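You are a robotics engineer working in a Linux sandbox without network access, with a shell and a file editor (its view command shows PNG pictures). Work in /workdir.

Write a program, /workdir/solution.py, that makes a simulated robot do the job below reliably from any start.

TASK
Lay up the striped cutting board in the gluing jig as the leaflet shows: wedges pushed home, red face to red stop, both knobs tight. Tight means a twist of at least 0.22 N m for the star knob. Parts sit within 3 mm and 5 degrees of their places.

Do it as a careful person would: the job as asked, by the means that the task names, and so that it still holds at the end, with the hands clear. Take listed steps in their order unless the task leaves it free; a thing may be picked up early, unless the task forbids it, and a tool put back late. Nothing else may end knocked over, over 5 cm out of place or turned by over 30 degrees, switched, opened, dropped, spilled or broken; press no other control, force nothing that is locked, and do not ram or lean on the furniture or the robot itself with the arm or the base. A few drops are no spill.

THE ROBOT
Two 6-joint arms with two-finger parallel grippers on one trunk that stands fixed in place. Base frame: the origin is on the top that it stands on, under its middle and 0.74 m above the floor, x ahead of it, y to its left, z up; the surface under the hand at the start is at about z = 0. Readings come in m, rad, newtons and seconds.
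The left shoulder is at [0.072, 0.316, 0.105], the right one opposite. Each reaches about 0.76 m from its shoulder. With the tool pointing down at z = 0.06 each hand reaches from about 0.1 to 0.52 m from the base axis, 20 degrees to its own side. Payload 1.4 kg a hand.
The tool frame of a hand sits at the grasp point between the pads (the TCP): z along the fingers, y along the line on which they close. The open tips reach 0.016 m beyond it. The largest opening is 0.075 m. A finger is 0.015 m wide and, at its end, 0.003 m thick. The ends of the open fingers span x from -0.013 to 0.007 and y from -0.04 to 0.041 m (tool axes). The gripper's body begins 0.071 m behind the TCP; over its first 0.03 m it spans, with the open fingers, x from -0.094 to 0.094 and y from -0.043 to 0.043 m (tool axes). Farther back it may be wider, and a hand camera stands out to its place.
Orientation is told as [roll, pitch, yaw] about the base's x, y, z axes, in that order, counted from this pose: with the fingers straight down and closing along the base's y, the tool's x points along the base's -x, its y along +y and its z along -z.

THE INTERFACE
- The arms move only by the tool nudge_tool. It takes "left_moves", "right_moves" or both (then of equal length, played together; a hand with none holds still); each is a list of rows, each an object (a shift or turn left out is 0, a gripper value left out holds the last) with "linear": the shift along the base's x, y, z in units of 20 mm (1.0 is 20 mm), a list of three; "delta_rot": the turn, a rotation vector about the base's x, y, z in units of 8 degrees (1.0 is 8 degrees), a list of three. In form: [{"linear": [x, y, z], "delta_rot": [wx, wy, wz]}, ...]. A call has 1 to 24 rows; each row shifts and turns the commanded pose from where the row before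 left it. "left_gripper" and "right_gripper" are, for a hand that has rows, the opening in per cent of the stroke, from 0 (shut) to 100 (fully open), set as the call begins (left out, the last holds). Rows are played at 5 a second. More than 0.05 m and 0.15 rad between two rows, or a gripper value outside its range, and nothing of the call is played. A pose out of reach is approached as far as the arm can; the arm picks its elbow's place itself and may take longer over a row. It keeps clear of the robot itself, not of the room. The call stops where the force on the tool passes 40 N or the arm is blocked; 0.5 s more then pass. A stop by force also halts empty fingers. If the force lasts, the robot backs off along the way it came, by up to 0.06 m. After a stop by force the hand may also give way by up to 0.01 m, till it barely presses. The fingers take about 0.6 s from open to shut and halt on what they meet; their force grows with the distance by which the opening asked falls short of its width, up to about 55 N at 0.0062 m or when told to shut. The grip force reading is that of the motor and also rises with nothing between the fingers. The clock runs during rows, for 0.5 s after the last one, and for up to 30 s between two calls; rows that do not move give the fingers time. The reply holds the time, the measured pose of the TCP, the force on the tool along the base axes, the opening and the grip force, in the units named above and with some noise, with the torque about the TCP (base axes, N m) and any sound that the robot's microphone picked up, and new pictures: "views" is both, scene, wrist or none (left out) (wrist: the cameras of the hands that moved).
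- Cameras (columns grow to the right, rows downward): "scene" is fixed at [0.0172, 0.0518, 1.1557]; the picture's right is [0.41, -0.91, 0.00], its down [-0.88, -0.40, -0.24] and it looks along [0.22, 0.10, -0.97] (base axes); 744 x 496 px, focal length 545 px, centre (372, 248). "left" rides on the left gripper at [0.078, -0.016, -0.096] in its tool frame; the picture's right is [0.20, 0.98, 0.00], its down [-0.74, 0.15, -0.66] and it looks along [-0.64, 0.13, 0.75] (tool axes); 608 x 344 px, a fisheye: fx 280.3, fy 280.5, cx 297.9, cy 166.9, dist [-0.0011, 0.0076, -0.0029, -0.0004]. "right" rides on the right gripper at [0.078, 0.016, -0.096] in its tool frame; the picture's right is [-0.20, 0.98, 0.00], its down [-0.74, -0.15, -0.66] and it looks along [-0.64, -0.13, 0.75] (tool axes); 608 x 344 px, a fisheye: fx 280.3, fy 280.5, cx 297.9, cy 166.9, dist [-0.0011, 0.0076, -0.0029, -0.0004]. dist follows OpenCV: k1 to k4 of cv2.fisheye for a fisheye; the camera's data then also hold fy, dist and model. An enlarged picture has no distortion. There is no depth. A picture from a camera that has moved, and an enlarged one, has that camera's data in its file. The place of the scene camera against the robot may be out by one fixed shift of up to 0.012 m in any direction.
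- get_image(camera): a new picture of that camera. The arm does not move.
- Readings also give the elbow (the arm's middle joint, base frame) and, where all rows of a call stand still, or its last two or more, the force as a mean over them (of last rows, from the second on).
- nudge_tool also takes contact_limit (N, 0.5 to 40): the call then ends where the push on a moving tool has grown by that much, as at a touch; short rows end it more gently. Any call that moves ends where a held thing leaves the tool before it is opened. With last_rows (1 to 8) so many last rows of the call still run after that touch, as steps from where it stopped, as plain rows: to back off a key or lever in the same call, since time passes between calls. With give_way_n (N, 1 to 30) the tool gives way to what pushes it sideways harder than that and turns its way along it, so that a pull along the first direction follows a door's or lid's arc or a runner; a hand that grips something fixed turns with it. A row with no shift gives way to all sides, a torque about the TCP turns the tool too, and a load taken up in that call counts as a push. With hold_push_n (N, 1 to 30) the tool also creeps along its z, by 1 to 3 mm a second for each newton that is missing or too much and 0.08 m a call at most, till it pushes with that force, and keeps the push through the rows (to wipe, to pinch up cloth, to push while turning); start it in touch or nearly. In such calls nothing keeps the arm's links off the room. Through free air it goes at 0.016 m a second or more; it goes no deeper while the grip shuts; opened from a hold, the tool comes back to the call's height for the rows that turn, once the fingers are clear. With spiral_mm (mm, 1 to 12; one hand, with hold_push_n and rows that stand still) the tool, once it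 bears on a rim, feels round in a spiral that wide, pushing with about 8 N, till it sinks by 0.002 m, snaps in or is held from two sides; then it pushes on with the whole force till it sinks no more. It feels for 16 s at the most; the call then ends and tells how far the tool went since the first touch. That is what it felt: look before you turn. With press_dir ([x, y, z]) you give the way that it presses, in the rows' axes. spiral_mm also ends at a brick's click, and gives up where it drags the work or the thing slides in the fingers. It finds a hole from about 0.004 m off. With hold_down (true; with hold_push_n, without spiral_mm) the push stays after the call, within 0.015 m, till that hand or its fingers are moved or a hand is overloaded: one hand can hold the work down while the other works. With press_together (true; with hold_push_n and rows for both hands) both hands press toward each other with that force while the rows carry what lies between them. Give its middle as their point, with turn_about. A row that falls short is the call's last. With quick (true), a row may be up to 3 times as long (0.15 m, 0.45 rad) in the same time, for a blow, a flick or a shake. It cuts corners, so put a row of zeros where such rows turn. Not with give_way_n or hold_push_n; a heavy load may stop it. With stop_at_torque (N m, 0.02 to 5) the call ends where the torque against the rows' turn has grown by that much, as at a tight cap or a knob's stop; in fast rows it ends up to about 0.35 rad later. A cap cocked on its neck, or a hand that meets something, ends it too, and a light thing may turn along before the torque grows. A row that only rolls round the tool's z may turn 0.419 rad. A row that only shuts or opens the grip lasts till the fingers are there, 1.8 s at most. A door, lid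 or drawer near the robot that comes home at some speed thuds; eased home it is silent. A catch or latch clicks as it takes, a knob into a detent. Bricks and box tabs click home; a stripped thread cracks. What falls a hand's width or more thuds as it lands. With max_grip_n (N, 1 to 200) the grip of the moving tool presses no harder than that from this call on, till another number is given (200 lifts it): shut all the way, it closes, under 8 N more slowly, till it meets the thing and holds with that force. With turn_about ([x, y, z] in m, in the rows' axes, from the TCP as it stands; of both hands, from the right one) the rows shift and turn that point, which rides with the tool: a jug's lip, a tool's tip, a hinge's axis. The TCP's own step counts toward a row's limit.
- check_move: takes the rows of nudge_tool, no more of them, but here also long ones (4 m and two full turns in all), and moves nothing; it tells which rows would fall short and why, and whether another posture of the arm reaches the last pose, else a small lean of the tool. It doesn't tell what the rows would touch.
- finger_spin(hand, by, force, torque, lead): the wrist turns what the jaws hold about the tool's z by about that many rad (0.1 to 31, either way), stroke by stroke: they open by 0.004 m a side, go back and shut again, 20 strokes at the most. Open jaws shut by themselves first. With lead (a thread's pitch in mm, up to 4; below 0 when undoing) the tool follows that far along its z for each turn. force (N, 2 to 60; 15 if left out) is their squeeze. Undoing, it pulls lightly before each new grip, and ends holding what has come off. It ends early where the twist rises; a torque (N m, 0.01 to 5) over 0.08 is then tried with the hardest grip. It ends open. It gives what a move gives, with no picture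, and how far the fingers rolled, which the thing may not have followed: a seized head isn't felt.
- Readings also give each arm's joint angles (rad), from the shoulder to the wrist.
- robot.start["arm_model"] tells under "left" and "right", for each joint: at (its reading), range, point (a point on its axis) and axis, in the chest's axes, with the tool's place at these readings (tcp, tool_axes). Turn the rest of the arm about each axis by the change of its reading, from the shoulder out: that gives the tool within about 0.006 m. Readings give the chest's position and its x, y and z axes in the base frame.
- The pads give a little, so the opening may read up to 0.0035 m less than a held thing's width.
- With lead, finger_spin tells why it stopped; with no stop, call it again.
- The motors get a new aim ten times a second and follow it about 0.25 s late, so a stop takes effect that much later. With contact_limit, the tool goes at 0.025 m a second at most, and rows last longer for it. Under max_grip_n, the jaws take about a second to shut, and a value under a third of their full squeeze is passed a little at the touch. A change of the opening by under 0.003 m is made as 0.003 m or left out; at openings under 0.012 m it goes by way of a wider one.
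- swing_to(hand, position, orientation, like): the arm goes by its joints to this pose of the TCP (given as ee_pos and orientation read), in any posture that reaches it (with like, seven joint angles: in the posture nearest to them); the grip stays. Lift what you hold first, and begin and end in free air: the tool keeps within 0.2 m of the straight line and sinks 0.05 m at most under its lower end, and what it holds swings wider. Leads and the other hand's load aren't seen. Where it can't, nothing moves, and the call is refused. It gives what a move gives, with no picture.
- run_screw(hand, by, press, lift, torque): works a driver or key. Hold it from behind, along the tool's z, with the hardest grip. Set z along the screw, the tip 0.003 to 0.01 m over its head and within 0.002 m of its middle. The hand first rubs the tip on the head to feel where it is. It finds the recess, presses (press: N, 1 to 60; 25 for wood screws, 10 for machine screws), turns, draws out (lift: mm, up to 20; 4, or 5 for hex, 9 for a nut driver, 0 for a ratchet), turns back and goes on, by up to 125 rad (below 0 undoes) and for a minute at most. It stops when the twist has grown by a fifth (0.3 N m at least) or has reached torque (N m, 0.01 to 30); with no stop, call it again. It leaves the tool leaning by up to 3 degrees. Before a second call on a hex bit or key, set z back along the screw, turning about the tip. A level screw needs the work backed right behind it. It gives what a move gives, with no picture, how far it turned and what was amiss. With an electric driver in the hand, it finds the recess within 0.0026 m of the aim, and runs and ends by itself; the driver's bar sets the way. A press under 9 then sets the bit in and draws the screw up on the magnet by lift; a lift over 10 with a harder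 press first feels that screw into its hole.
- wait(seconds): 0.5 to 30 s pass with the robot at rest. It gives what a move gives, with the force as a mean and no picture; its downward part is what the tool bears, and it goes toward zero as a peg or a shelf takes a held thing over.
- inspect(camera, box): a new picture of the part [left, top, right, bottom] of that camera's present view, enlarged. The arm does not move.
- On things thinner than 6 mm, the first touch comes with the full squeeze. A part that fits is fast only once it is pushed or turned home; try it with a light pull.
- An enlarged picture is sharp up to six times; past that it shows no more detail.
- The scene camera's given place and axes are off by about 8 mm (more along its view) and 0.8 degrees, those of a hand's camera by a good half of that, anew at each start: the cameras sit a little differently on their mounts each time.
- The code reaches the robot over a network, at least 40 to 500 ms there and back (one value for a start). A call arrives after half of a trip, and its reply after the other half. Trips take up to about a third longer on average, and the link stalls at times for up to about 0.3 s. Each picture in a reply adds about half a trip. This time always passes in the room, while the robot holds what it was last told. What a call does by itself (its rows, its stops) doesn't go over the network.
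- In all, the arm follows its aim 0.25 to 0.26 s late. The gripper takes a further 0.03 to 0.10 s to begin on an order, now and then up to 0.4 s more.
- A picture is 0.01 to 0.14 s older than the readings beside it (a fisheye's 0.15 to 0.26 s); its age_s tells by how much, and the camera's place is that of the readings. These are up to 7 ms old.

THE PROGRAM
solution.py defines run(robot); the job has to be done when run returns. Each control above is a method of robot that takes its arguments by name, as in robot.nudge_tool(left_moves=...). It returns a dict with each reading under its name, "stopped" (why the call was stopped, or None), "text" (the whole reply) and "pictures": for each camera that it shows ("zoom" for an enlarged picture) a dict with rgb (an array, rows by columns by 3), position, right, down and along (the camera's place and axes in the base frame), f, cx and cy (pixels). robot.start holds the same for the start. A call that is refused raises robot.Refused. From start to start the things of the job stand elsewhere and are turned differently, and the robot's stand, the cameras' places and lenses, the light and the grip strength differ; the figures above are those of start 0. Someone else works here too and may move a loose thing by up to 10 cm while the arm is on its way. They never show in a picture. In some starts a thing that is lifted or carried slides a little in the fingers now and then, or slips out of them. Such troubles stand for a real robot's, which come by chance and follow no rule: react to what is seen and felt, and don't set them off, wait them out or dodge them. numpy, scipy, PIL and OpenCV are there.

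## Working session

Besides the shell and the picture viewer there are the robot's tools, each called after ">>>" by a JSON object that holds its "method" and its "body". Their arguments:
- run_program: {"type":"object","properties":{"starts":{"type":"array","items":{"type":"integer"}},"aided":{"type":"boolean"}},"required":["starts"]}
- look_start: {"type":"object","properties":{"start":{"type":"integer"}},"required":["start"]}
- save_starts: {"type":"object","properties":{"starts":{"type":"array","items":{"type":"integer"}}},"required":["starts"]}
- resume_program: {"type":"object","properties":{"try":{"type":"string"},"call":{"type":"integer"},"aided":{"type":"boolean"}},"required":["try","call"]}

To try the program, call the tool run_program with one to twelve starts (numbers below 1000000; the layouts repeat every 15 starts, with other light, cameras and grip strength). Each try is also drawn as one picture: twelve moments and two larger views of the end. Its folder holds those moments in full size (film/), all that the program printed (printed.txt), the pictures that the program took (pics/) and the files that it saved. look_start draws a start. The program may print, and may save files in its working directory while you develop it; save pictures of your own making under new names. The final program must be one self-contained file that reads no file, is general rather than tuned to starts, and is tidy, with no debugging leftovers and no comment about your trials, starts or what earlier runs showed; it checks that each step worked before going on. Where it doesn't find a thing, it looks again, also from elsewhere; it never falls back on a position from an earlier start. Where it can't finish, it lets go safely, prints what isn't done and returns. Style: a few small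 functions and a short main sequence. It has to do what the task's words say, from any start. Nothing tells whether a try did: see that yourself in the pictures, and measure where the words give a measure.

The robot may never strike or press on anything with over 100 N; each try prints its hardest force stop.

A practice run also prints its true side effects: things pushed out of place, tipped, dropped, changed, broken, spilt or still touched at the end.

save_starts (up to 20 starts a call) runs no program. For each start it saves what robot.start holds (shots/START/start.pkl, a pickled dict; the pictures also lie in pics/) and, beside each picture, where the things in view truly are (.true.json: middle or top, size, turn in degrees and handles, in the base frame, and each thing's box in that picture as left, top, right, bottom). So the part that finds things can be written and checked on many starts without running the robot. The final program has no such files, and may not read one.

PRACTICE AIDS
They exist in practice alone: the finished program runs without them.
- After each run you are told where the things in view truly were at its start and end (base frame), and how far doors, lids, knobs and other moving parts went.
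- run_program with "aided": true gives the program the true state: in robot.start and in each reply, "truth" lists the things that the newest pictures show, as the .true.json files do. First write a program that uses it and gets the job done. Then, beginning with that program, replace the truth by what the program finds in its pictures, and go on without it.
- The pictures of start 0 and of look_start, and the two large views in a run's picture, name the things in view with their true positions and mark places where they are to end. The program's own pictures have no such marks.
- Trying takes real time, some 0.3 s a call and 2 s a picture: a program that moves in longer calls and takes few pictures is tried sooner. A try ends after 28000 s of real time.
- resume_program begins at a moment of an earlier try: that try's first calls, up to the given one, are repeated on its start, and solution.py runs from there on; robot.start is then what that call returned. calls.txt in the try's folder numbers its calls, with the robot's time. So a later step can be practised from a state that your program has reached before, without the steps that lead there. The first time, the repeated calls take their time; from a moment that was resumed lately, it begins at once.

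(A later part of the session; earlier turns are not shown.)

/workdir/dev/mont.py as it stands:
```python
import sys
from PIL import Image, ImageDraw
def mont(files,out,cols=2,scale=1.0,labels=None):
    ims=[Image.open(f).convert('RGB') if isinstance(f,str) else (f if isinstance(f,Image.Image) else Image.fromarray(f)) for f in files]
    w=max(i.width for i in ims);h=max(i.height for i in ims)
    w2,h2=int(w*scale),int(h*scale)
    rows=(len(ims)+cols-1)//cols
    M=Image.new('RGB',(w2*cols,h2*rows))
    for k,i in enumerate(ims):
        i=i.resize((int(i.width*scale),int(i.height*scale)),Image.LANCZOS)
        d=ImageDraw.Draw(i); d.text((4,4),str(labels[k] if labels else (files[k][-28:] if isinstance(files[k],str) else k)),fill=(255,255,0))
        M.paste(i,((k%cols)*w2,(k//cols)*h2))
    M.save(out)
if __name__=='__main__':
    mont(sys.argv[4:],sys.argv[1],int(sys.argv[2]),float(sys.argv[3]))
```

```bash
cd /workdir && for r in 16 17 18 19 20; do echo "# $r"; grep -E "OFF" runs/030_start$r/log.txt | sed 's/  */ /g;s/ OFF//' | cut -c1-95; grep -B3 -m1 "Trying" runs/030_start$r/log.txt | grep measure; done; n=$(grep -B3 -m1 Trying runs/030_start18/log.txt | grep -o "measure#[0-9]*" | tail -1 | cut -d# -f2); python3 dev/mont.py dev/m1.png 1 2 runs/030_start18/o$n.png
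```

```text
# 16
 cherry [ 1.53 -0.31 -1.07 0.24 -0.49 0.04] ('true', [0.411, 0.179, 0.033], 90.0, 0)
 cherry [-0.49 -0.46 1.06 -0.31 0.27 0.02] ('true', [0.421, 0.18, 0.033], 90.0, 0)
 maple [ 0.47 -1.34 -0.76 0.03 -0.3 0.12] ('true', [0.388, 0.18, 0.033], 90.0, 0)
 maple [-0.19 -0.17 -0.41 -0.17 -0.09 -0.15] ('true', [0.398, 0.18, 0.033], 90.0, 0)
 walnut [ 0.61 -1.38 -1.11 -0.09 -0.26 -0.3 ] ('true', [0.363, 0.18, 0.033], -90.0, 0)
 walnut [-1.15 -0.3 0.91 0.22 0.46 0.12] ('true', [0.374, 0.181, 0.033], -90.0, 0)
 padauk [ 0.41 -1.89 0.76 0.64 0.29 -0.87] ('true', [0.341, 0.179, 0.033], 89.0, 0)
    measure#242 jig True share 0.86 moved [-0.03  0.27  0.18  0.01 -0.   -0.01]
    measure#242 padauk False share 0.37 moved [0. 0. 0. 0. 0. 0.]
# 17
 cherry [ 1.43 -0.82 -0.99 0.3 -0.22 0.17] ('true', [0.411, 0.279, 0.033], 90.0, 0)
 cherry [ 0.13 -0.46 0.87 -0.68 0.51 -0.07] ('true', [0.421, 0.279, 0.033], 90.0, 0)
 maple [ 1.05 -1.26 -0.28 -0.06 -0.13 -0.23] ('true', [0.388, 0.279, 0.033], 90.0, 0)
 maple [ 0.48 -0.06 0.65 -0.12 0.18 -0.05] ('true', [0.398, 0.279, 0.033], 90.0, 0)
 walnut [ 1.35 -0.34 -0.76 -0.01 -0.22 0.32] ('true', [0.365, 0.279, 0.033], -90.0, 0)
 walnut [-0.07 -0.29 1.39 0.18 0.56 0.14] ('true', [0.374, 0.279, 0.033], -90.0, 0)
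 padauk [-0.55 -2.14 2.02 0.51 0.72 -0.39] ('true', [0.341, 0.28, 0.033], 90.0, 0)
    measure#205 jig True share 0.82 moved [-1.05 -0.32 -0.98 -0.05  0.21 -0.03]
    measure#205 padauk False share 0.46 moved [0. 0. 0. 0. 0. 0.]
# 18
 cherry [ 1.07 -0.39 -0.58 0.27 -0.13 0.01] ('true', [0.411, 0.229, 0.033], 90.0, 0)
 cherry [ 0.24 -0.07 0.55 -0.42 0.34 -0.04] ('true', [0.421, 0.229, 0.033], 90.0, 0)
 maple [-0.2 -2.02 -1.41 -0. -0.46 -0.51] ('true', [0.387, 0.231, 0.033], -90.0, 0)
 maple [-0.21 0.08 -0.97 -0.23 -0.48 -0.12] ('true', [0.398, 0.231, 0.033], -90.0, 0)
 walnut [ 0.6 0.52 -0.14 0.13 -0.03 -0.23] ('true', [0.365, 0.23, 0.033], 90.0, 0)
 walnut [ 0.18 -0.15 0.31 -0.46 0.02 -0.09] ('true', [0.374, 0.23, 0.033], 90.0, 0)
 padauk [-0.41 -0.39 2.37 0.55 0.86 -0.61] ('true', [0.343, 0.229, 0.033], 89.0, 0)
    measure#206 jig True share 0.85 moved [-1.09 -1.29 -0.46 -0.14  0.18 -0.1 ]
    measure#206 padauk False share 0.40 moved [-0. -0.  0.  0.  0.  0.]
# 19
 cherry [ 1.4 1.25 -1.05 0.02 -0.4 -0.17] ('true', [0.413, 0.229, 0.033], 90.0, 0)
 cherry [ 0.03 -0.48 1.56 -0.25 0.59 -0.15] ('true', [0.421, 0.229, 0.033], 90.0, 0)
 maple [ 1.76 -1.57 -1.95 0.07 -0.86 0.23] ('true', [0.387, 0.229, 0.033], -90.0, 0)
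 maple [ 0.15 -0.14 0.17 -0.19 -0.01 -0.2 ] ('true', [0.398, 0.23, 0.033], -90.0, 0)
 walnut [ 1.39 -0.92 -1.04 0.23 -0.44 -0.27] ('true', [0.364, 0.229, 0.033], -90.0, 0)
 walnut [ 0.11 -0.43 0.6 0.33 0.22 -0.09] ('true', [0.374, 0.23, 0.033], -90.0, 0)
 padauk [ 0.22 0.78 1.69 0.69 0.5 -0.32] ('true', [0.344, 0.229, 0.033], 90.0, 0)
    measure#237 jig True share 0.95 moved [-0.03 -1.11  0.26 -0.15  0.01 -0.04]
    measure#237 padauk False share 0.54 moved [ 0. -0.  0.  0.  0.  0.]
# 20
 cherry [ 0.19 -0.67 0.05 0.36 0.03 -0.38] ('true', [0.411, 0.28, 0.033], 90.0, 0)
 cherry [-0.05 -0.21 0.65 -0.61 0.17 -0.02] ('true', [0.421, 0.28, 0.033], 90.0, 0)
 maple [ 0.28 0.06 -1.96 -0.09 -0.75 -0.58] ('true', [0.389, 0.281, 0.033], -90.0, 0)
 maple [-0.27 0.23 -1.06 -0.14 -0.58 -0.12] ('true', [0.398, 0.281, 0.033], -90.0, 0)
 walnut [ 0.98 1.33 -0.67 0.13 -0.24 0.08] ('true', [0.366, 0.279, 0.033], -90.0, 0)
 walnut [-0.35 -0.27 1.37 0.15 0.55 0.04] ('true', [0.374, 0.28, 0.033], -90.0, 0)
 padauk [-0.1 -1.65 1.67 0.4 0.64 -0.63] ('true', [0.342, 0.279, 0.033], -91.0, 0)
    measure#199 jig True share 0.93 moved [-0.77  0.13 -0.37 -0.06  0.14  0.08]
    measure#199 padauk False share 0.38 moved [-0. -0.  0.  0.  0.  0.]
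```

View /workdir/dev/m1.png

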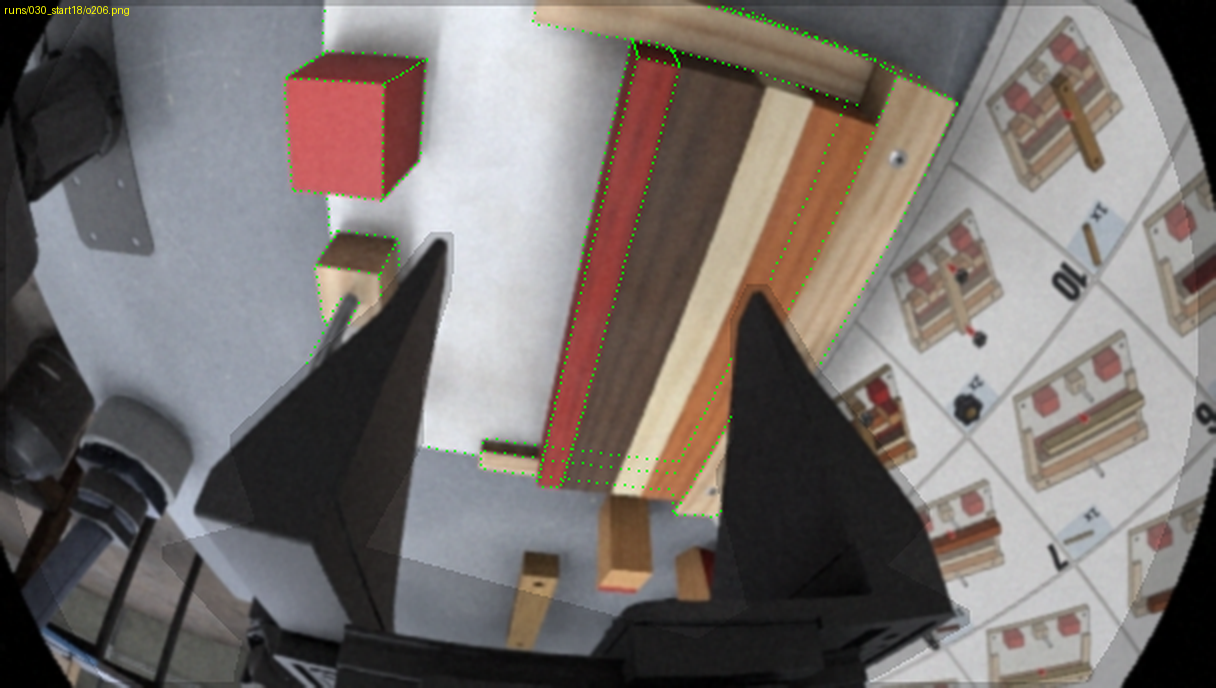

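```bash
cd /workdir; ls; ls dev src runs 2>/dev/null; wc -l src/*; cat dev/mk.sh
```

```text
__pycache__
dev
pics
runs
shots
solution.py
src
start0
dev:
bundle.py
campose.pkl
campose.py
campose2.py
camtruth.py
camtruth0.pkl
camtruth1.pkl
col.pkl
colstats.py
e1.py
e2.py
e3.py
e4.py
e5.py
errmodel.py
errmodel2.py
exp_base.py
fingfit.py
fingfit2.py
h.py
jigfit.py
kin.py
lag.py
lay.py
leaf.py
lg.sh
m1.png
m2.png
m3.png
mall.sh
mk.sh
mock.py
mockx.py
mon.txt
mont.py
notes0.pkl
notes12.pkl
notes14.pkl
notes8.pkl
notes9.pkl
o1
o2
off.py
old
scale.py
scale2.py
sn.py
st.py
stiff.py
sum.sh
t1.py
t2.py
t3.py
t4.py
t5.py
truth.py
vis0.py
vt.py
x1.py

runs:
002_start0
003_start0
004_start14
004_start4
004_start8
005_start14
005_start4
005_start8
006_start14
007_start0
007_start1
007_start2
007_start3
007_start4
007_start5
007_start6
007_start7
008_start10
008_start11
008_start12
008_start13
008_start14
008_start7
008_start8
008_start9
009_start0
010_start0
011_start0
012_start0
013_start0
014_start0
015_start0
016_start0
017_start0
018_start0
019_start0
020_start0
021_start0
022_start0
023_start0
024_start0
025_start0
026_start0
027_start0
028_start0
029_start0
030_start16
030_start17
030_start18
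030_start19
030_start20
030_start21

src:
c1.py
c2.py
c3.py
c4.py
c5.py
  203 src/c1.py
  379 src/c2.py
  111 src/c3.py
  169 src/c4.py
  460 src/c5.py
 1322 total
#!/bin/bash
# usage: mk.sh UPTO [RESUME_PKL] [experiment.py]   |  mk.sh final
cd /workdir
if [ "$1" = final ]; then cat src/c[1-9].py > solution.py; exit; fi
{ cat src/c[1-9].py dev/h.py; echo "UPTO=$1"; if [ -n "$2" ]; then echo "RESUME='/workdir/$2'"; else echo "RESUME=None"; fi; [ -n "$3" ] && cat $3; } > solution.py
python3 -m py_compile solution.py && echo ok
```

```bash
cd /workdir; cat src/c1.py src/c2.py
```

```text
"""Lay up the striped cutting board in its gluing jig.

Lengths are in mm, angles in rad, and a pose is a 4 x 4 matrix.  The hand cameras find every thing by its
colours and edges.  One Kalman filter holds both where the things are and how far each arm's readings are
off, so every picture also makes the arms more exact.
"""
import collections
import functools
import itertools

import cv2
import numpy as np
from scipy.linalg import block_diag
from scipy.spatial import ConvexHull
from scipy.spatial.transform import Rotation

inv, norm, DEG = np.linalg.inv, np.linalg.norm, np.pi / 180
RANDOM = np.random.default_rng(0)


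class Trouble(Exception):
    """A step did not work."""


# ---------------------------------------------------------------- geometry

def pose(x=0, y=0, z=0, rx=0, ry=0, rz=0):
    T = np.eye(4)
    T[:3, :3], T[:3, 3] = cv2.Rodrigues(np.array([rx, ry, rz], float))[0], (x, y, z)
    return T


def twist(T):
    """The six numbers that pose() turns into T."""
    return np.concatenate([T[:3, 3], cv2.Rodrigues(T[:3, :3])[0][:, 0]])


def apply(T, points):
    return points @ T[:3, :3].T + T[:3, 3]


def between(A, B, share):
    T = A @ pose(0, 0, 0, *share * twist(inv(A) @ B)[3:])
    T[:3, 3] += share * (B - A)[:3, 3]
    return T


def apart(A, B):
    """The distance and the angle between two poses."""
    step = twist(inv(A) @ B)
    return np.array([norm(step[:3]), norm(step[3:])])


def unit(v):
    return v / np.maximum(norm(v, axis=-1, keepdims=True), 1e-9)


def box(xs, ys, zs):
    return list(itertools.product(xs, ys, zs))


def drum(x, y, radius, zs, sides=16):
    return [(x + radius * np.cos(a), y + radius * np.sin(a), z) for a in np.arange(sides) * 2 * np.pi / sides for z in zs]


class Shape:
    """A union of convex solids, each given as (colour, corners); later solids paint over earlier ones."""

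    def __init__(self, *solids):
        self.hulls = [ConvexHull(np.array(corners, float)) for _, corners in solids]
        self.colours = np.array([colour for colour, _ in solids])
        faces = [np.unique(hull.equations.round(6), axis=0) for hull in self.hulls]
        self.planes, self.firsts = np.concatenate(faces), np.cumsum([0] + [len(f) for f in faces[:-1]])
        self.corners = np.concatenate([hull.points for hull in self.hulls])
        self.low, self.high = self.corners.min(0), self.corners.max(0)
        self.middle, self.size = (self.low + self.high) / 2, norm(self.high - self.low)
        self.long = self.high[0] > 5 * self.high[1]

    def distances(self, points):
        """How far each point lies at least outside each solid."""
        return np.maximum.reduceat(points @ self.planes[:, :3].T + self.planes[:, 3], self.firsts, axis=1)

    def hides(self, eye, points, margin=.3):
        slope = (points - eye) @ self.planes[:, :3].T
        t = -(self.planes[:, :3] @ eye + self.planes[:, 3] + margin) / np.where(abs(slope) < 1e-9, 1e-9, slope)
        enter = np.maximum.reduceat(np.where(slope < 0, t, 0), self.firsts, axis=1)
        leave = np.minimum.reduceat(np.where(slope >= 0, t, 1), self.firsts, axis=1)
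        return (enter.clip(0) < leave.clip(None, 1)).any(1)

    def edges(self):
        """Points along the edges: place, direction, both faces' normals, solid, edge number, count on that edge."""
        rows = []
        for solid, hull in enumerate(self.hulls):
            for i, k in itertools.product(range(len(hull.simplices)), range(3)):
                j = hull.neighbors[i, k]
                n1, n2 = hull.equations[[i, j], :3]
                if j > i and n1 @ n2 < .9999:
                    a, b = hull.points[np.delete(hull.simplices[i], k)]
                    steps, number = int(norm(b - a) / 1.5) + 1, len(rows)
                    rows += [(a + (b - a) * (s + .5) / steps, unit(b - a), n1, n2, solid, number, s - steps // 2)
                             for s in range(steps)]
        columns = [np.array(column) for column in zip(*rows)]
        depth, solid = self.distances(columns[0]), columns[4]
        twin = (self.colours == self.colours[solid, None]) & (np.arange(len(self.hulls)) != solid[:, None])
        keep = ~(depth < np.where(twin, .05, -.05)).any(1) & (self.colours[solid] != 'unseen')
        return [column[keep] for column in columns]

    def skin(self):
        """Points strewn over the bare surface: place, normal, colour."""
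        rows = []
        for solid, hull in enumerate(self.hulls):
            a, b, c = hull.points[hull.simplices].transpose(1, 0, 2)
            area = norm(np.cross(b - a, c - a), axis=1)
            face = RANDOM.choice(len(area), int(np.clip(hull.area / 60, 100, 2000)), p=area / area.sum())
            places = (RANDOM.dirichlet([1, 1, 1], len(face))[..., None] * hull.points[hull.simplices[face]]).sum(1)
            depth = self.distances(places)
            keep = (depth[:, :solid] > -.01).all(1) & (depth[:, solid + 1:] > .01).all(1)
            rows += [(p, n, self.colours[solid]) for p, n in zip(places[keep], hull.equations[face[keep], :3])]
        return [np.array(column) for column in zip(*rows)]

    def feelers(self):
        """Points that stand for the whole shape in a test for room."""
        if self.size > 1000:
            return self.corners
        return np.concatenate([self.corners, self.edges[0][self.edges[6] % 8 == 0], self.skin[0][::8]])


def clearance(movers, obstacles, least=25):
    """The least distance between two lists of (shape, pose), counted up to least."""
    for (a, A), (b, B) in itertools.product(movers, obstacles):
        if norm(apply(A, a.middle) - apply(B, b.middle)) < (a.size + b.size) / 2 + least:
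            for one, other, T in ((a, b, inv(B) @ A), (b, a, inv(A) @ B)):
                points = apply(T, one.feelers)
                near = points[((points > other.low - least) & (points < other.high + least)).all(1)]
                least = min(least, other.distances(near).min()) if len(near) else least
    return least


# ---------------------------------------------------------------- the things
# A part's frame lies under its middle, and the fingers close along its y.  The jig's frame lies on the bench
# under the middle of the fence's inner face, with x toward the fence.

STRIPS = {'cherry': 28, 'maple': 18, 'walnut': 30, 'padauk': 14}
LAY_UP = ['cherry', 'maple', 'walnut', 'padauk', 'maple', 'cherry']
PLATE, STRIP_TOP, CAUL_TOP, STUD_TOP = 18, 48, 73, 100
RAIL_Y, STOP_Y, STUD_X, HOLE_X = 120.7, 78, (14.7, -188.3), 101.5

SHAPES = {wood: Shape((wood, box((-120, 120), (-w / 2, w / 2), (0, 30)))) for wood, w in STRIPS.items()}
SHAPES['caul'] = Shape(('oak', box((-119.5, 119.5), (-16.15, 16.15), (0, 25))),
                       *[('hole', drum(x, 0, 5.2, (-.1, 25.1))) for x in (-HOLE_X, HOLE_X)])
SHAPES['wedge'] = Shape(('beech', box((-10.9, 19), (-15, 15), (0,)) + box((-19, 19), (-15, 15), (64.8,))),
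                        ('red', box((-11, -10), (-14.9, 14.9), (0,)) + box((-19.1, -11), (-14.9, 14.9), (64.9,))))
LOBE = np.array([(0, 0, 13.6), (0, 0, 24.2)] + [(r * s * np.cos(a * DEG), side * r * s * np.sin(a * DEG), z) for side in (1, -1)
                                              for a, r in ((4, 20), (11, 19.1), (30, 16.9)) for s, z in ((1, 13.6), (1, 22.2), (.85, 24.2))])
SHAPES['knob'] = Shape(('black', drum(0, 0, 10.1, (-.2, 13.7))), *[('black', apply(pose(rz=k * np.pi / 3), LOBE)) for k in range(6)],
                       ('brass', drum(0, 0, 6.9, (-.3, 24.3))), ('bore', drum(0, 0, 4, (-.4, 24.4))))
SHAPES['jig'] = Shape(
    ('white', box((-208, 29.7), (-140, 140), (1, PLATE))), ('pine', box((0, 29.7), (-140, 140), (PLATE, 46.4))),
    ('pine', box((-203.8, -174), (-15.5, 15.5), (PLATE, 46.2))),
    *[('pine', box((-125.6, 0), (s * RAIL_Y, s * 139.8), (PLATE, 28))) for s in (1, -1)],
    *[('red', box((-206, -164.6), (y - 22, y + 22), (PLATE,)) + box((-206, -169.1), (y - 22, y + 22), (54.5,)))
      for y in (STOP_Y, -STOP_Y)],
    *[('steel', drum(x, 0, 4, (46, STUD_TOP - 1), 12) + drum(x, 0, 3, (STUD_TOP,), 12)) for x in STUD_X])
SHAPES['leaflet'] = Shape(('white', box((-96, -94), (-210, 210), (0,)) + box((46, 48), (-210, 210), (266,))),
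                          ('unseen', box((-93, 96), (-200, 200), (0,)) + box((39,), (-200, 200), (245,))))
SHAPES['tub'] = Shape(('white', drum(0, 0, 52, (0, 84))), ('orange', drum(0, 0, 59, (84, 93))),
                      ('white', drum(0, 0, 43, (92, 93.1))))
BENCH = Shape(('grey', box((-1500, 1500), (-1500, 1500), (-300, 0))))
WALL = Shape(('white', box((280, 400), (-1500, 1500), (0, 900))))
MAST = Shape(('black', drum(0, 0, 47, (0, 95))), ('black', drum(0, 0, 25, (95,)) + drum(-130, 0, 60, (600,))))

FINGER = [(13.7, 7, -5.25, -.45, 2), (-14.4, 8.15, -30.4, .57, 6.3), (-50, 9.2, -59.9, 2.5, 20.6), (-56.5, 6.15, -75.4, 2.9, 24.2)]
TIP = 15


@functools.cache
def fingers(gap):
    """Both fingers in the tool's frame; a row of FINGER is a section: z, front x, back x, inner y, outer y."""
    cuts = [[box(row[1:3], (s * (gap / 2 + row[3]), s * (gap / 2 + row[4])), row[:1]) for row in FINGER] for s in (1, -1)]
    return Shape(*[('black', a + b) for side in cuts for a, b in zip(side, side[1:])])


@functools.cache
def palm(gap):
    return Shape(*[('black', box((-92, 7), (s * (gap / 2 + 2), s * (gap / 2 + 25)), (-70, -56))) for s in (1, -1)],
                 ('black', box((-92, 7), (-46, 46), (-84, -62))), ('black', drum(-44, 0, 28, (-200, -80), 8)))


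@functools.cache
def camera_mount(sign):
    return Shape(('black', box((74, 102), (-18 * sign - 14, -18 * sign + 14), (-122, -94)) + box((-20,), (-15, 15), (-170, -130))))


def hand(gap, sign):
    return [fingers(round(gap)), palm(round(gap)), camera_mount(sign)]


LIMBS = [Shape(('white', corners)) for corners in (
    drum(0, 0, 45, (-105, 30), 8), drum(0, 0, 42, (-30, 295), 8),
    box((-30, 275), (-38, 38), (25, 95)) + box((-30, 30), (-38, 38), (-30,)), box((-35, 35), (-40, 40), (-105, 30)))]


# ---------------------------------------------------------------- what is known

class Filter:
    """An iterated Kalman filter whose state grows as unknowns are added."""

    def __init__(self):
        self.x, self.P = np.zeros(0), np.zeros((0, 0))

    def add(self, spread):
        self.x, self.P = np.r_[self.x, np.zeros(len(spread))], block_diag(self.P, np.diag(np.square(spread)))
        return np.arange(len(self.x) - len(spread), len(self.x))

    def renew(self, index, spread, keep=0.):
        """Forget what is known of these unknowns, but for the share to keep."""
        self.x[index] *= keep
        self.P[index] *= keep
        self.P[:, index] *= keep
        self.P[index, index] += (1 - keep ** 2) * np.square(spread)

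    def slope(self, function, index):
        value = function()
        H = np.zeros((len(value), len(self.x)))
        for i in index:
            self.x[i] += 1e-3
            H[:, i] = (function() - value) / 1e-3
            self.x[i] -= 1e-3
        return value, H

    def update(self, misfit, index):
        """Take in that misfit() is zero, give or take one; tells how surprising that is."""
        before = self.x.copy()
        for _ in range(2):
            value, H = self.slope(misfit, index)
            news, weight = value + H @ (before - self.x), inv(H @ self.P @ H.T + np.eye(len(value)))
            gain = self.P @ H.T @ weight
            self.x = before - gain @ news
        self.P = self.P - gain @ H @ self.P
        self.P = (self.P + self.P.T) / 2
        return np.sqrt(news @ weight @ news)


def lying(T, shift, turn):
    """The spread, along its own axes, of a pose on a level surface."""
    up = abs(T[2, :3]) > .7
    return np.r_[np.where(up, .3, shift), np.where(up, turn, .003)]


class Thing:
    """Something whose pose is estimated: in the room, or in the frame of the arm or the jig that holds it."""

    def __init__(self, filter_, kind, shape=None):
        self.filter, self.kind, self.shape = filter_, kind, shape or SHAPES[kind]
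        self.index, self.guess, self.holder = filter_.add(np.zeros(6)), None, None

    def put(self, T, spread, holder=None):
        self.guess, self.holder = T, holder
        self.filter.renew(self.index, spread)

    @property
    def local(self):
        return self.guess @ pose(*self.filter.x[self.index])

    @property
    def T(self):
        return self.holder.T @ self.local if self.holder else self.local

    @property
    def middle(self):
        return apply(self.T, self.shape.middle)


# ---------------------------------------------------------------- the arms' build

LINKS = [(2, (0, 0, 0)), (1, (20, 0, 0)), (1, (0, 0, 264)), (1, (245, 0, 60)), (0, (0, 0, -74)), (2, (0, 0, 0))]
DOWN = pose(ry=np.pi)
FLANGE = pose(-44, 0, -166.3) @ DOWN
LOWEST = np.array([-2.58, -1.53, -.96, -3.106, -1.535, -2.059])
HIGHEST = np.array([2.58, 2.05, 1.483, -.035, 1.535, 2.059])
SAG = np.array([0, .01, .02, .13, .13, 0])


def chain(base, q):
    """The frames of the six joints and of the tool."""
    frames = [base]
    for (axis, offset), angle in zip(LINKS, q):
        frames.append(frames[-1] @ pose(*offset, *np.eye(3)[axis] * angle))
    return frames[1:] + [frames[-1] @ FLANGE]


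def joints(base, T):
    """The joint angles that put the tool at T, or None."""
    W = inv(base) @ T @ inv(FLANGE)
    heading = np.arctan2(W[1, 3], W[0, 3])
    W = pose(rz=-heading) @ W
    pitch, roll, yaw = np.arctan2(W[0, 2], W[2, 2]), -np.arcsin(W[1, 2].clip(-1, 1)), np.arctan2(W[1, 0], W[1, 1])
    r, z = W[0, 3] - 20 + 74 * np.sin(pitch), W[2, 3] + 74 * np.cos(pitch)
    upper, fore = 264, np.hypot(245, 60)
    cosine = (r * r + z * z - upper ** 2 - fore ** 2) / (2 * upper * fore)
    if abs(cosine) > 1:
        return None
    bend = np.arccos(cosine)
    shoulder = np.arctan2(r, z) - np.arctan2(fore * np.sin(bend), upper + fore * cosine)
    elbow = bend - np.arctan2(245, 60)
    return np.array([heading, shoulder, elbow, pitch - shoulder - elbow, roll, yaw])


class Linkage:
    """An arm's geometry, with the estimated errors of its joint readings, its base and its camera's mount."""
    SLACK = np.full(6, .0025)

    def __init__(self, filter_, side):
        self.filter, self.side, self.sign = filter_, side, 1 if side == 'left' else -1
        self.base, self.q, self.slack_at = pose(60, 300 * self.sign, 105), None, np.zeros(6)
        along, right = unit(np.array([-.6431, .1332 * self.sign, .7541])), unit(np.array([.2028 * self.sign, .9792, 0]))
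        self.mount = pose(78.2, -16.2 * self.sign, -96)
        self.mount[:3, :3] = np.c_[right, np.cross(along, right), along]
        self.offset, self.slack = filter_.add([.01, .015, .045, .045, .03, .04]), filter_.add(self.SLACK)
        self.sag, self.foot = filter_.add([0, .02, .04, .05, .07, 0]), filter_.add([12, 8, 6, .008, .018, .005])
        self.seat = filter_.add([7, 7, 7, .006, .006, .006])
        self.index = np.r_[self.offset, self.slack, self.sag, self.foot, self.seat]
< truncated lines 326-346 >
...l)

    def lens(self):
        """The camera's pose in the tool's frame."""
        return self.mount @ pose(*self.filter.x[self.seat])

    def solve(self, T, margin=.03):
        """The joint readings at which the tool is truly at T, or None if that is not within the limits."""
        true = joints(self.base @ pose(*self.filter.x[self.foot]), T)
        if true is None or (true < LOWEST - .15).any() or (true > HIGHEST + .15).any():
            return None
        q = true - self.error(true - self.filter.x[self.offset])
        return q if (q > LOWEST + margin).all() and (q < HIGHEST - margin).all() else None


# ---------------------------------------------------------------- seeing

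# log(red / green), log(green / blue) and the range of log(green), each counted from the bench top's
COLOURS = {'cherry': (.49, .47, -.9, 0), 'maple': (.09, .21, -.3, .65), 'walnut': (.22, .19, -1.4, -.25),
           'padauk': (.86, .15, -1.5, -.4), 'oak': (.24, .41, -.8, .25), 'beech': (.3, .4, -.8, .35),
           'pine': (.16, .24, -.2, .5), 'red': (.98, .11, -1.3, -.3), 'white': (.03, .05, .35, .8),
           'black': (.03, .04, -2.5, -.45), 'brass': (.22, .62, -1, .3), 'orange': (.56, .76, -.5, .2),
           'hole': (.35, .6, -2.5, -.45)}


class Picture:
    """A hand camera's picture, with the arm's readings at that moment."""

    def __init__(self, arm, data):
        self.arm, self.q, self.gap = arm, arm.q, round(arm.gap, 1)
        self.rgb = cv2.GaussianBlur(data['rgb'].astype(np.float32), (0, 0), .7)
        self.focal, self.centre = (float(data['f']), float(data['fy'])), (float(data['cx']), float(data['cy']))
        self.bend = [float(k) for k in data['dist']]
        self.likeness = functools.cache(self.likeness)
        self.mask_hand(())

    def camera(self):
        return self.arm.tool(self.q) @ self.arm.lens()

    def view(self, thing):
        """The thing's pose as the camera sees it."""
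        return inv(self.arm.lens()) @ thing.local if thing.holder is self.arm else inv(self.camera()) @ thing.T

    def unknowns(self, thing):
        """The filter's unknowns on which the view of a thing depends."""
        return np.unique(np.r_[self.arm.index, thing.index, (thing.holder or thing).index])

    def project(self, points):
        x, y, z = np.moveaxis(points, -1, 0)
        r = np.sqrt(x * x + y * y) + 1e-9
        angle = np.minimum(np.arctan2(r, z), 1.6)
        (k1, k2, k3, k4), a = self.bend, angle * angle
        scale = angle * (1 + a * (k1 + a * (k2 + a * (k3 + a * k4)))) / r
        return np.stack([x * scale * self.focal[0] + self.centre[0], y * scale * self.focal[1] + self.centre[1]], -1)

    def mask_hand(self, shapes):
        self.clear = np.zeros(self.rgb.shape[:2], np.uint8)
        cv2.circle(self.clear, np.int32(self.centre), int(self.focal[0] * 1.09), 1, -1)
        for hull in (hull for shape in shapes for hull in shape.hulls):
            ends = apply(inv(self.arm.lens()), hull.points[hull.simplices[:, :2]])
            pixels = self.project(np.linspace(ends[:, 0], ends[:, 1], 5).reshape(-1, 3))
            cv2.fillConvexPoly(self.clear, cv2.convexHull(pixels.round().astype(np.int32)), 0)
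        self.clear = cv2.erode(self.clear, np.ones((7, 7)), borderValue=0)

    def at(self, image, pixels):
        u, v = np.moveaxis(pixels + .5, -1, 0).astype(int)
        return image[v.clip(0, image.shape[0] - 1), u.clip(0, image.shape[1] - 1)]

    def tints(self):
        red, green, blue = cv2.split(np.log(self.rgb + 4))
        tints = np.dstack([red - green, green - blue, green])
        grey = tints[(self.clear > 0) & (abs(tints[..., :2]) < .12).all(2) & (green > 4.4)]
        bench = grey[grey[:, 2] <= np.percentile(grey[:, 2], 55)] if len(grey) else [(0, 0, 4.85)]
        return tints - np.median(bench, axis=0) - (0, 0, .06)

    def likeness(self, colour):
        """How much each pixel looks like this colour, from 0 to 1."""
        a, b, darkest, lightest = COLOURS[colour]
        off = ((self.tints[..., 0] - a) / (.05 + .2 * a)) ** 2 + ((self.tints[..., 1] - b) / (.06 + .17 * b)) ** 2
        off += ((self.tints[..., 2] - self.tints[..., 2].clip(darkest, lightest)) / .12) ** 2
        return np.where(self.clear, 1 / (1 + off * off), .4).astype(np.float32)

    def paint_scores(self, shape, poses, count):
        """For each pose: how well the faces have their colours, and the pixels just outside do not."""
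        views = (inv(self.camera()) @ poses).astype(np.float32)
        eyes = -np.einsum('kji,kj->ki', views[:, :3, :3], views[:, :3, 3])
        facing = lambda points, normals: eyes @ normals.T - (points * normals).sum(1)
        pixels = lambda points: self.project(points.astype(np.float32) @ views[:, :3, :3].transpose(0, 2, 1) + views[:, None, :3, 3])
        score, (spots, normals, colours), (rim, _, n1, n2, solid, _, _) = 1, shape.skin, shape.edges
        names = [name for name in dict.fromkeys(shape.colours) if name in COLOURS]
        for name in names:
            i = RANDOM.choice(np.flatnonzero((colours == name) & (normals @ poses[0, 2, :3] > -.5)), count)
            j = RANDOM.choice(np.flatnonzero(shape.colours[solid] == name), count)
            inner = facing(spots[i], normals[i]).clip(0)
            outer = (facing(rim[j], n1[j]) > 0) != (facing(rim[j], n2[j]) > 0)
            own = (self.at(self.likeness(name), pixels(spots[i])) * inner).sum(1) / (inner.sum(1) + 1e-6)
            beside = pixels(rim[j] + (3 + np.ptp(rim) / 100) * (n1[j] + n2[j]))
            spill = (self.at(self.likeness(name), beside) * (.4 + .6 * self.at(self.clear, beside)) * outer).sum(1) / (outer.sum(1) + 1)
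            score = score * ((own - spill).clip(0) + .02) ** ((2 if name == names[0] else 1) / (len(names) + 1))
        return score

    def search(self, shape, rest, places, count, heading=None):
        """The likeliest poses, with their scores, of a shape that rests like this near one of these places."""
        size, middle = shape.size, apply(rest, shape.middle)
        rest, top = pose(*-middle[:2]) @ rest, min(1.4 * middle[2], 20 if size > 300 else 90)
        pixels = self.project(apply(inv(self.camera()), np.c_[places, np.full(len(places), top)]))
        likely = cv2.dilate(self.likeness(shape.colours[0]), np.ones((5, 5)))
        places = places[(self.at(likely, pixels) > .45) | ((self.at(self.clear, pixels) == 0) & (size > 300))]
        turns = np.arange(0, 2 * np.pi, np.clip(25 / size, .12, .5)) if heading is None else heading + np.arange(-.2, .21, .1)
        trials = np.array([(*place, turn) for place in places for turn in turns]).reshape(-1, 3)

        def poses(rows):
            T = np.tile(np.eye(4), (len(rows), 1, 1))
            T[:, :3, :3], T[:, :2, 3] = Rotation.from_rotvec(rows[:, 2:] * (0, 0, 1)).as_matrix(), rows[:, :2]
            return T @ rest

        def best(rows, samples, number):
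            scores = self.paint_scores(shape, poses(rows), samples)
            order = np.argsort(-scores)[:number]
            return rows[order], scores[order]

        found = []
        trials = best(best(RANDOM.permutation(trials)[:80000], 10, 2000)[0], 60, 400)[0] if len(trials) else trials
        while len(trials) and len(found) < count:
            rows = trials[:1]
            for spread in (9, 6, 3, 1.5):
                rows = rows[RANDOM.integers(len(rows), size=100)] + RANDOM.normal(size=(100, 3)) * spread * (1, 1, 2 / size)
                rows, scores = best(rows, 150, 6)
            found.append((scores[0], poses(rows.mean(0)[None])[0]))
            centres = np.c_[trials[1:, :2], np.full(len(trials) - 1, top)]
            trials = trials[1:][shape.distances(apply(inv(found[-1][1]), centres)).min(1) > 12]
        return sorted(found, key=lambda item: -item[0])

    def shows(self, points, view, blockers):
        """Which of these points of a thing lie in the picture with nothing before them."""
        shown = self.at(self.clear, self.project(apply(view, points))) > 0
        for shape, its_view, margin in blockers:
            shown[shown] = ~shape.hides(inv(its_view)[:3, 3], apply(inv(its_view) @ view, points[shown]), margin)
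        return shown

    def outline(self, shape, view, blockers):
        """The edge points that should show: their places, directions and weights, and which lie on a rim."""
        places, along, n1, n2, _, number, count = shape.edges
        eye = inv(view)[:3, 3]
        rays, scale = unit(eye - places), self.focal[0] / norm(eye - places, axis=1)
        first, second = [(rays * n).sum(1) * scale > .09 for n in (n1, n2)]
        i = np.flatnonzero(((first != second) | (first & ((n1 * n2).sum(1) < .7))) & (count % np.ceil(2.5 / scale) == 0))
        i = i[self.shows(places[i], view, [(shape, view, .3), *blockers])]
        return places[i], along[i], 1 / np.sqrt(1 + np.bincount(number[i])[number[i]] / 4), (first != second)[i]

    def profiles(self, places, along, view, reach):
        """How strong an edge is across each point, and how a small move of the thing shifts that point."""
        pixels = self.project(apply(view, places))
        tangent = unit(self.project(apply(view, places + along * .01)) - pixels)
        normal = tangent @ [[0, 1], [-1, 0]]
        moves = [pose(*row) for row in np.eye(6) * 1e-4]
        slope = np.array([((self.project(apply(view @ M, places)) - pixels) * normal).sum(1) for M in moves]).T / 1e-4
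        line = pixels[:, None] + np.arange(-reach - .5, reach + .6, .5)[:, None] * normal[:, None]
        colour = sum(cv2.remap(self.rgb, (line + s * tangent[:, None]).astype(np.float32), None, cv2.INTER_LINEAR)
                     for s in (-1.5, 0, 1.5)) / 3
        change = norm(colour[:, 2:] - colour[:, :-2], axis=2) / (colour.mean((1, 2))[:, None] + 40)
        return change * self.at(self.clear, line[:, 1:-1]), slope

    def coarse_fit(self, places, along, view, spread):
        """The move of the thing, within its spread, that lays the most of its outline on edges."""
        slope = self.profiles(places, along, view, 1)[1]
        reach = int(np.clip(3 * np.sqrt(((slope @ spread) * slope).sum(1)).max(), 4, 50))
        change = self.profiles(places, along, view, reach)[0]
        change, root = change / (change + .08), np.linalg.cholesky(spread + 1e-10 * np.eye(6))
        trials = RANDOM.normal(size=(1000, 6))
        for blur in np.geomspace(reach / 3, 1, 7):
            smooth = cv2.GaussianBlur(change, (0, 1), blur) - cv2.GaussianBlur(change, (0, 1), 3 * blur + 3)
            columns = (2 * (trials @ (slope @ root).T + reach) + .5).astype(int).clip(0, 4 * reach)
            scores = smooth[np.arange(len(places)), columns].mean(1) - .001 * (trials ** 2).sum(1)
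            best = trials[np.argsort(-scores)[:40]]
            trials = RANDOM.multivariate_normal(best.mean(0), 1.5 * np.cov(best.T) + 1e-4 * np.eye(6), 1000)
            trials[:40] = best
        return root @ best[0]

    def slide(self, shape, view, spread, blockers):
        """The shift of a long part along its length that puts its ends where its edges and its colour end."""
        spine = np.array(box(np.arange(-270, 270), (0,), shape.high[2:]))
        pixels, lengths = self.project(apply(view, spine)), spine[:, 0]
        shown, chroma = self.shows(spine, view, blockers), self.at(self.tints, pixels)[:, :2]
        own = np.median(chroma[shown & (abs(lengths) < 90)], axis=0) if (shown & (abs(lengths) < 90)).any() else 0
        alike = (1 / (1 + (norm(chroma - own, axis=1) / .11) ** 4) - .5) * shown * norm(np.gradient(pixels, axis=0), axis=1)

        def score(shift):
            places, along, _, rim = self.outline(shape, view @ pose(shift), blockers)
            change = self.profiles(places, along, view @ pose(shift), 1)[0].max(1) if len(places) else np.zeros(0)
            edges = ((change / (change + .05) - .5) * np.where(rim, 1, .4)).sum()
            return edges + .4 * alike[abs(lengths - shift) < shape.high[0]].sum() - (shift / spread) ** 2 / 2
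        rough = max(np.arange(-1, 1, 6 / min(3 * spread, 150)) * min(3 * spread, 150), key=score)
        return max(rough + np.arange(-12, 12, 1.2), key=score)

    def fit(self, shape, expected, spread, blockers):
        """Fit the outline: the view found, equations for a further move, and the share of the rim that shows."""
        view, rows, lengthwise = expected, None, spread[0, 0] ** .5 * shape.long
        narrow = np.diag([3 / max(lengthwise, 3), 1, 1, 1, 1, 1])
        for turn, reach in enumerate((None, 3, 2, 3, 2, 2)):
            if turn == 3 and lengthwise > 3:
                view = view @ pose(self.slide(shape, view, lengthwise, blockers))
            places, along, weight, rim = self.outline(shape, view, blockers)
            if rim.sum() < 8:
                return view, rows, None
            if reach is None:
                view = view @ pose(*self.coarse_fit(places, along, view, narrow @ spread @ narrow))
                continue
            change, slope = self.profiles(places, along, view, reach)
            left, middle, right = change[:, :-2], change[:, 1:-1], change[:, 2:]
            offsets = np.arange(-reach + .5, reach, .5)
            peaks = middle * (middle >= left) * (middle > right)
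            pick = np.arange(len(places)), (peaks * np.exp(-(offsets / reach) ** 2)).argmax(1)
            shift = offsets[pick[1]] + (left - right)[pick] / np.minimum((left - 2 * middle + right)[pick], -1e-6) / 4
            weight, step = weight * (peaks[pick] > .03) / .5, np.zeros(6)
            prior = inv(spread + 1e-10 * np.eye(6))
            for _ in range(4):
                robust = weight / np.sqrt(1 + ((shift - slope @ step) / (reach * .3)) ** 2) ** 1.5
                rows = np.c_[slope, shift] * robust[:, None]
                step = np.linalg.solve(rows[:, :6].T @ rows[:, :6] + prior,
                                       rows[:, :6].T @ rows[:, 6] - prior @ twist(inv(expected) @ view))
            view = view @ pose(*step)
            rows[:, 6] -= rows[:, :6] @ step
        return view, np.linalg.qr(rows, mode='r')[:6], ((abs(shift - slope @ step) < 1) & (weight > 0))[rim].mean()

    def measure(self, thing, others=(), least=.55):
        """Learn from a thing's edges where it and the camera are; False if it isn't there, None if it is hidden."""
        self.arm.loosen(self.q)
        filter_, index, expected = thing.filter, self.unknowns(thing), self.view(thing)
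        H = filter_.slope(lambda: twist(inv(expected) @ self.view(thing)), index)[1]
        blockers = [(other.shape, self.view(other), -.5) for other in others if other is not thing]
        view, rows, self.share = self.fit(thing.shape, expected, H @ filter_.P @ H.T, blockers)
        if self.share is None or self.share < least:
            return None if self.share is None else False
        filter_.update(lambda: rows[:, :6] @ twist(inv(view) @ self.view(thing)) - rows[:, 6], index)
        return True
```

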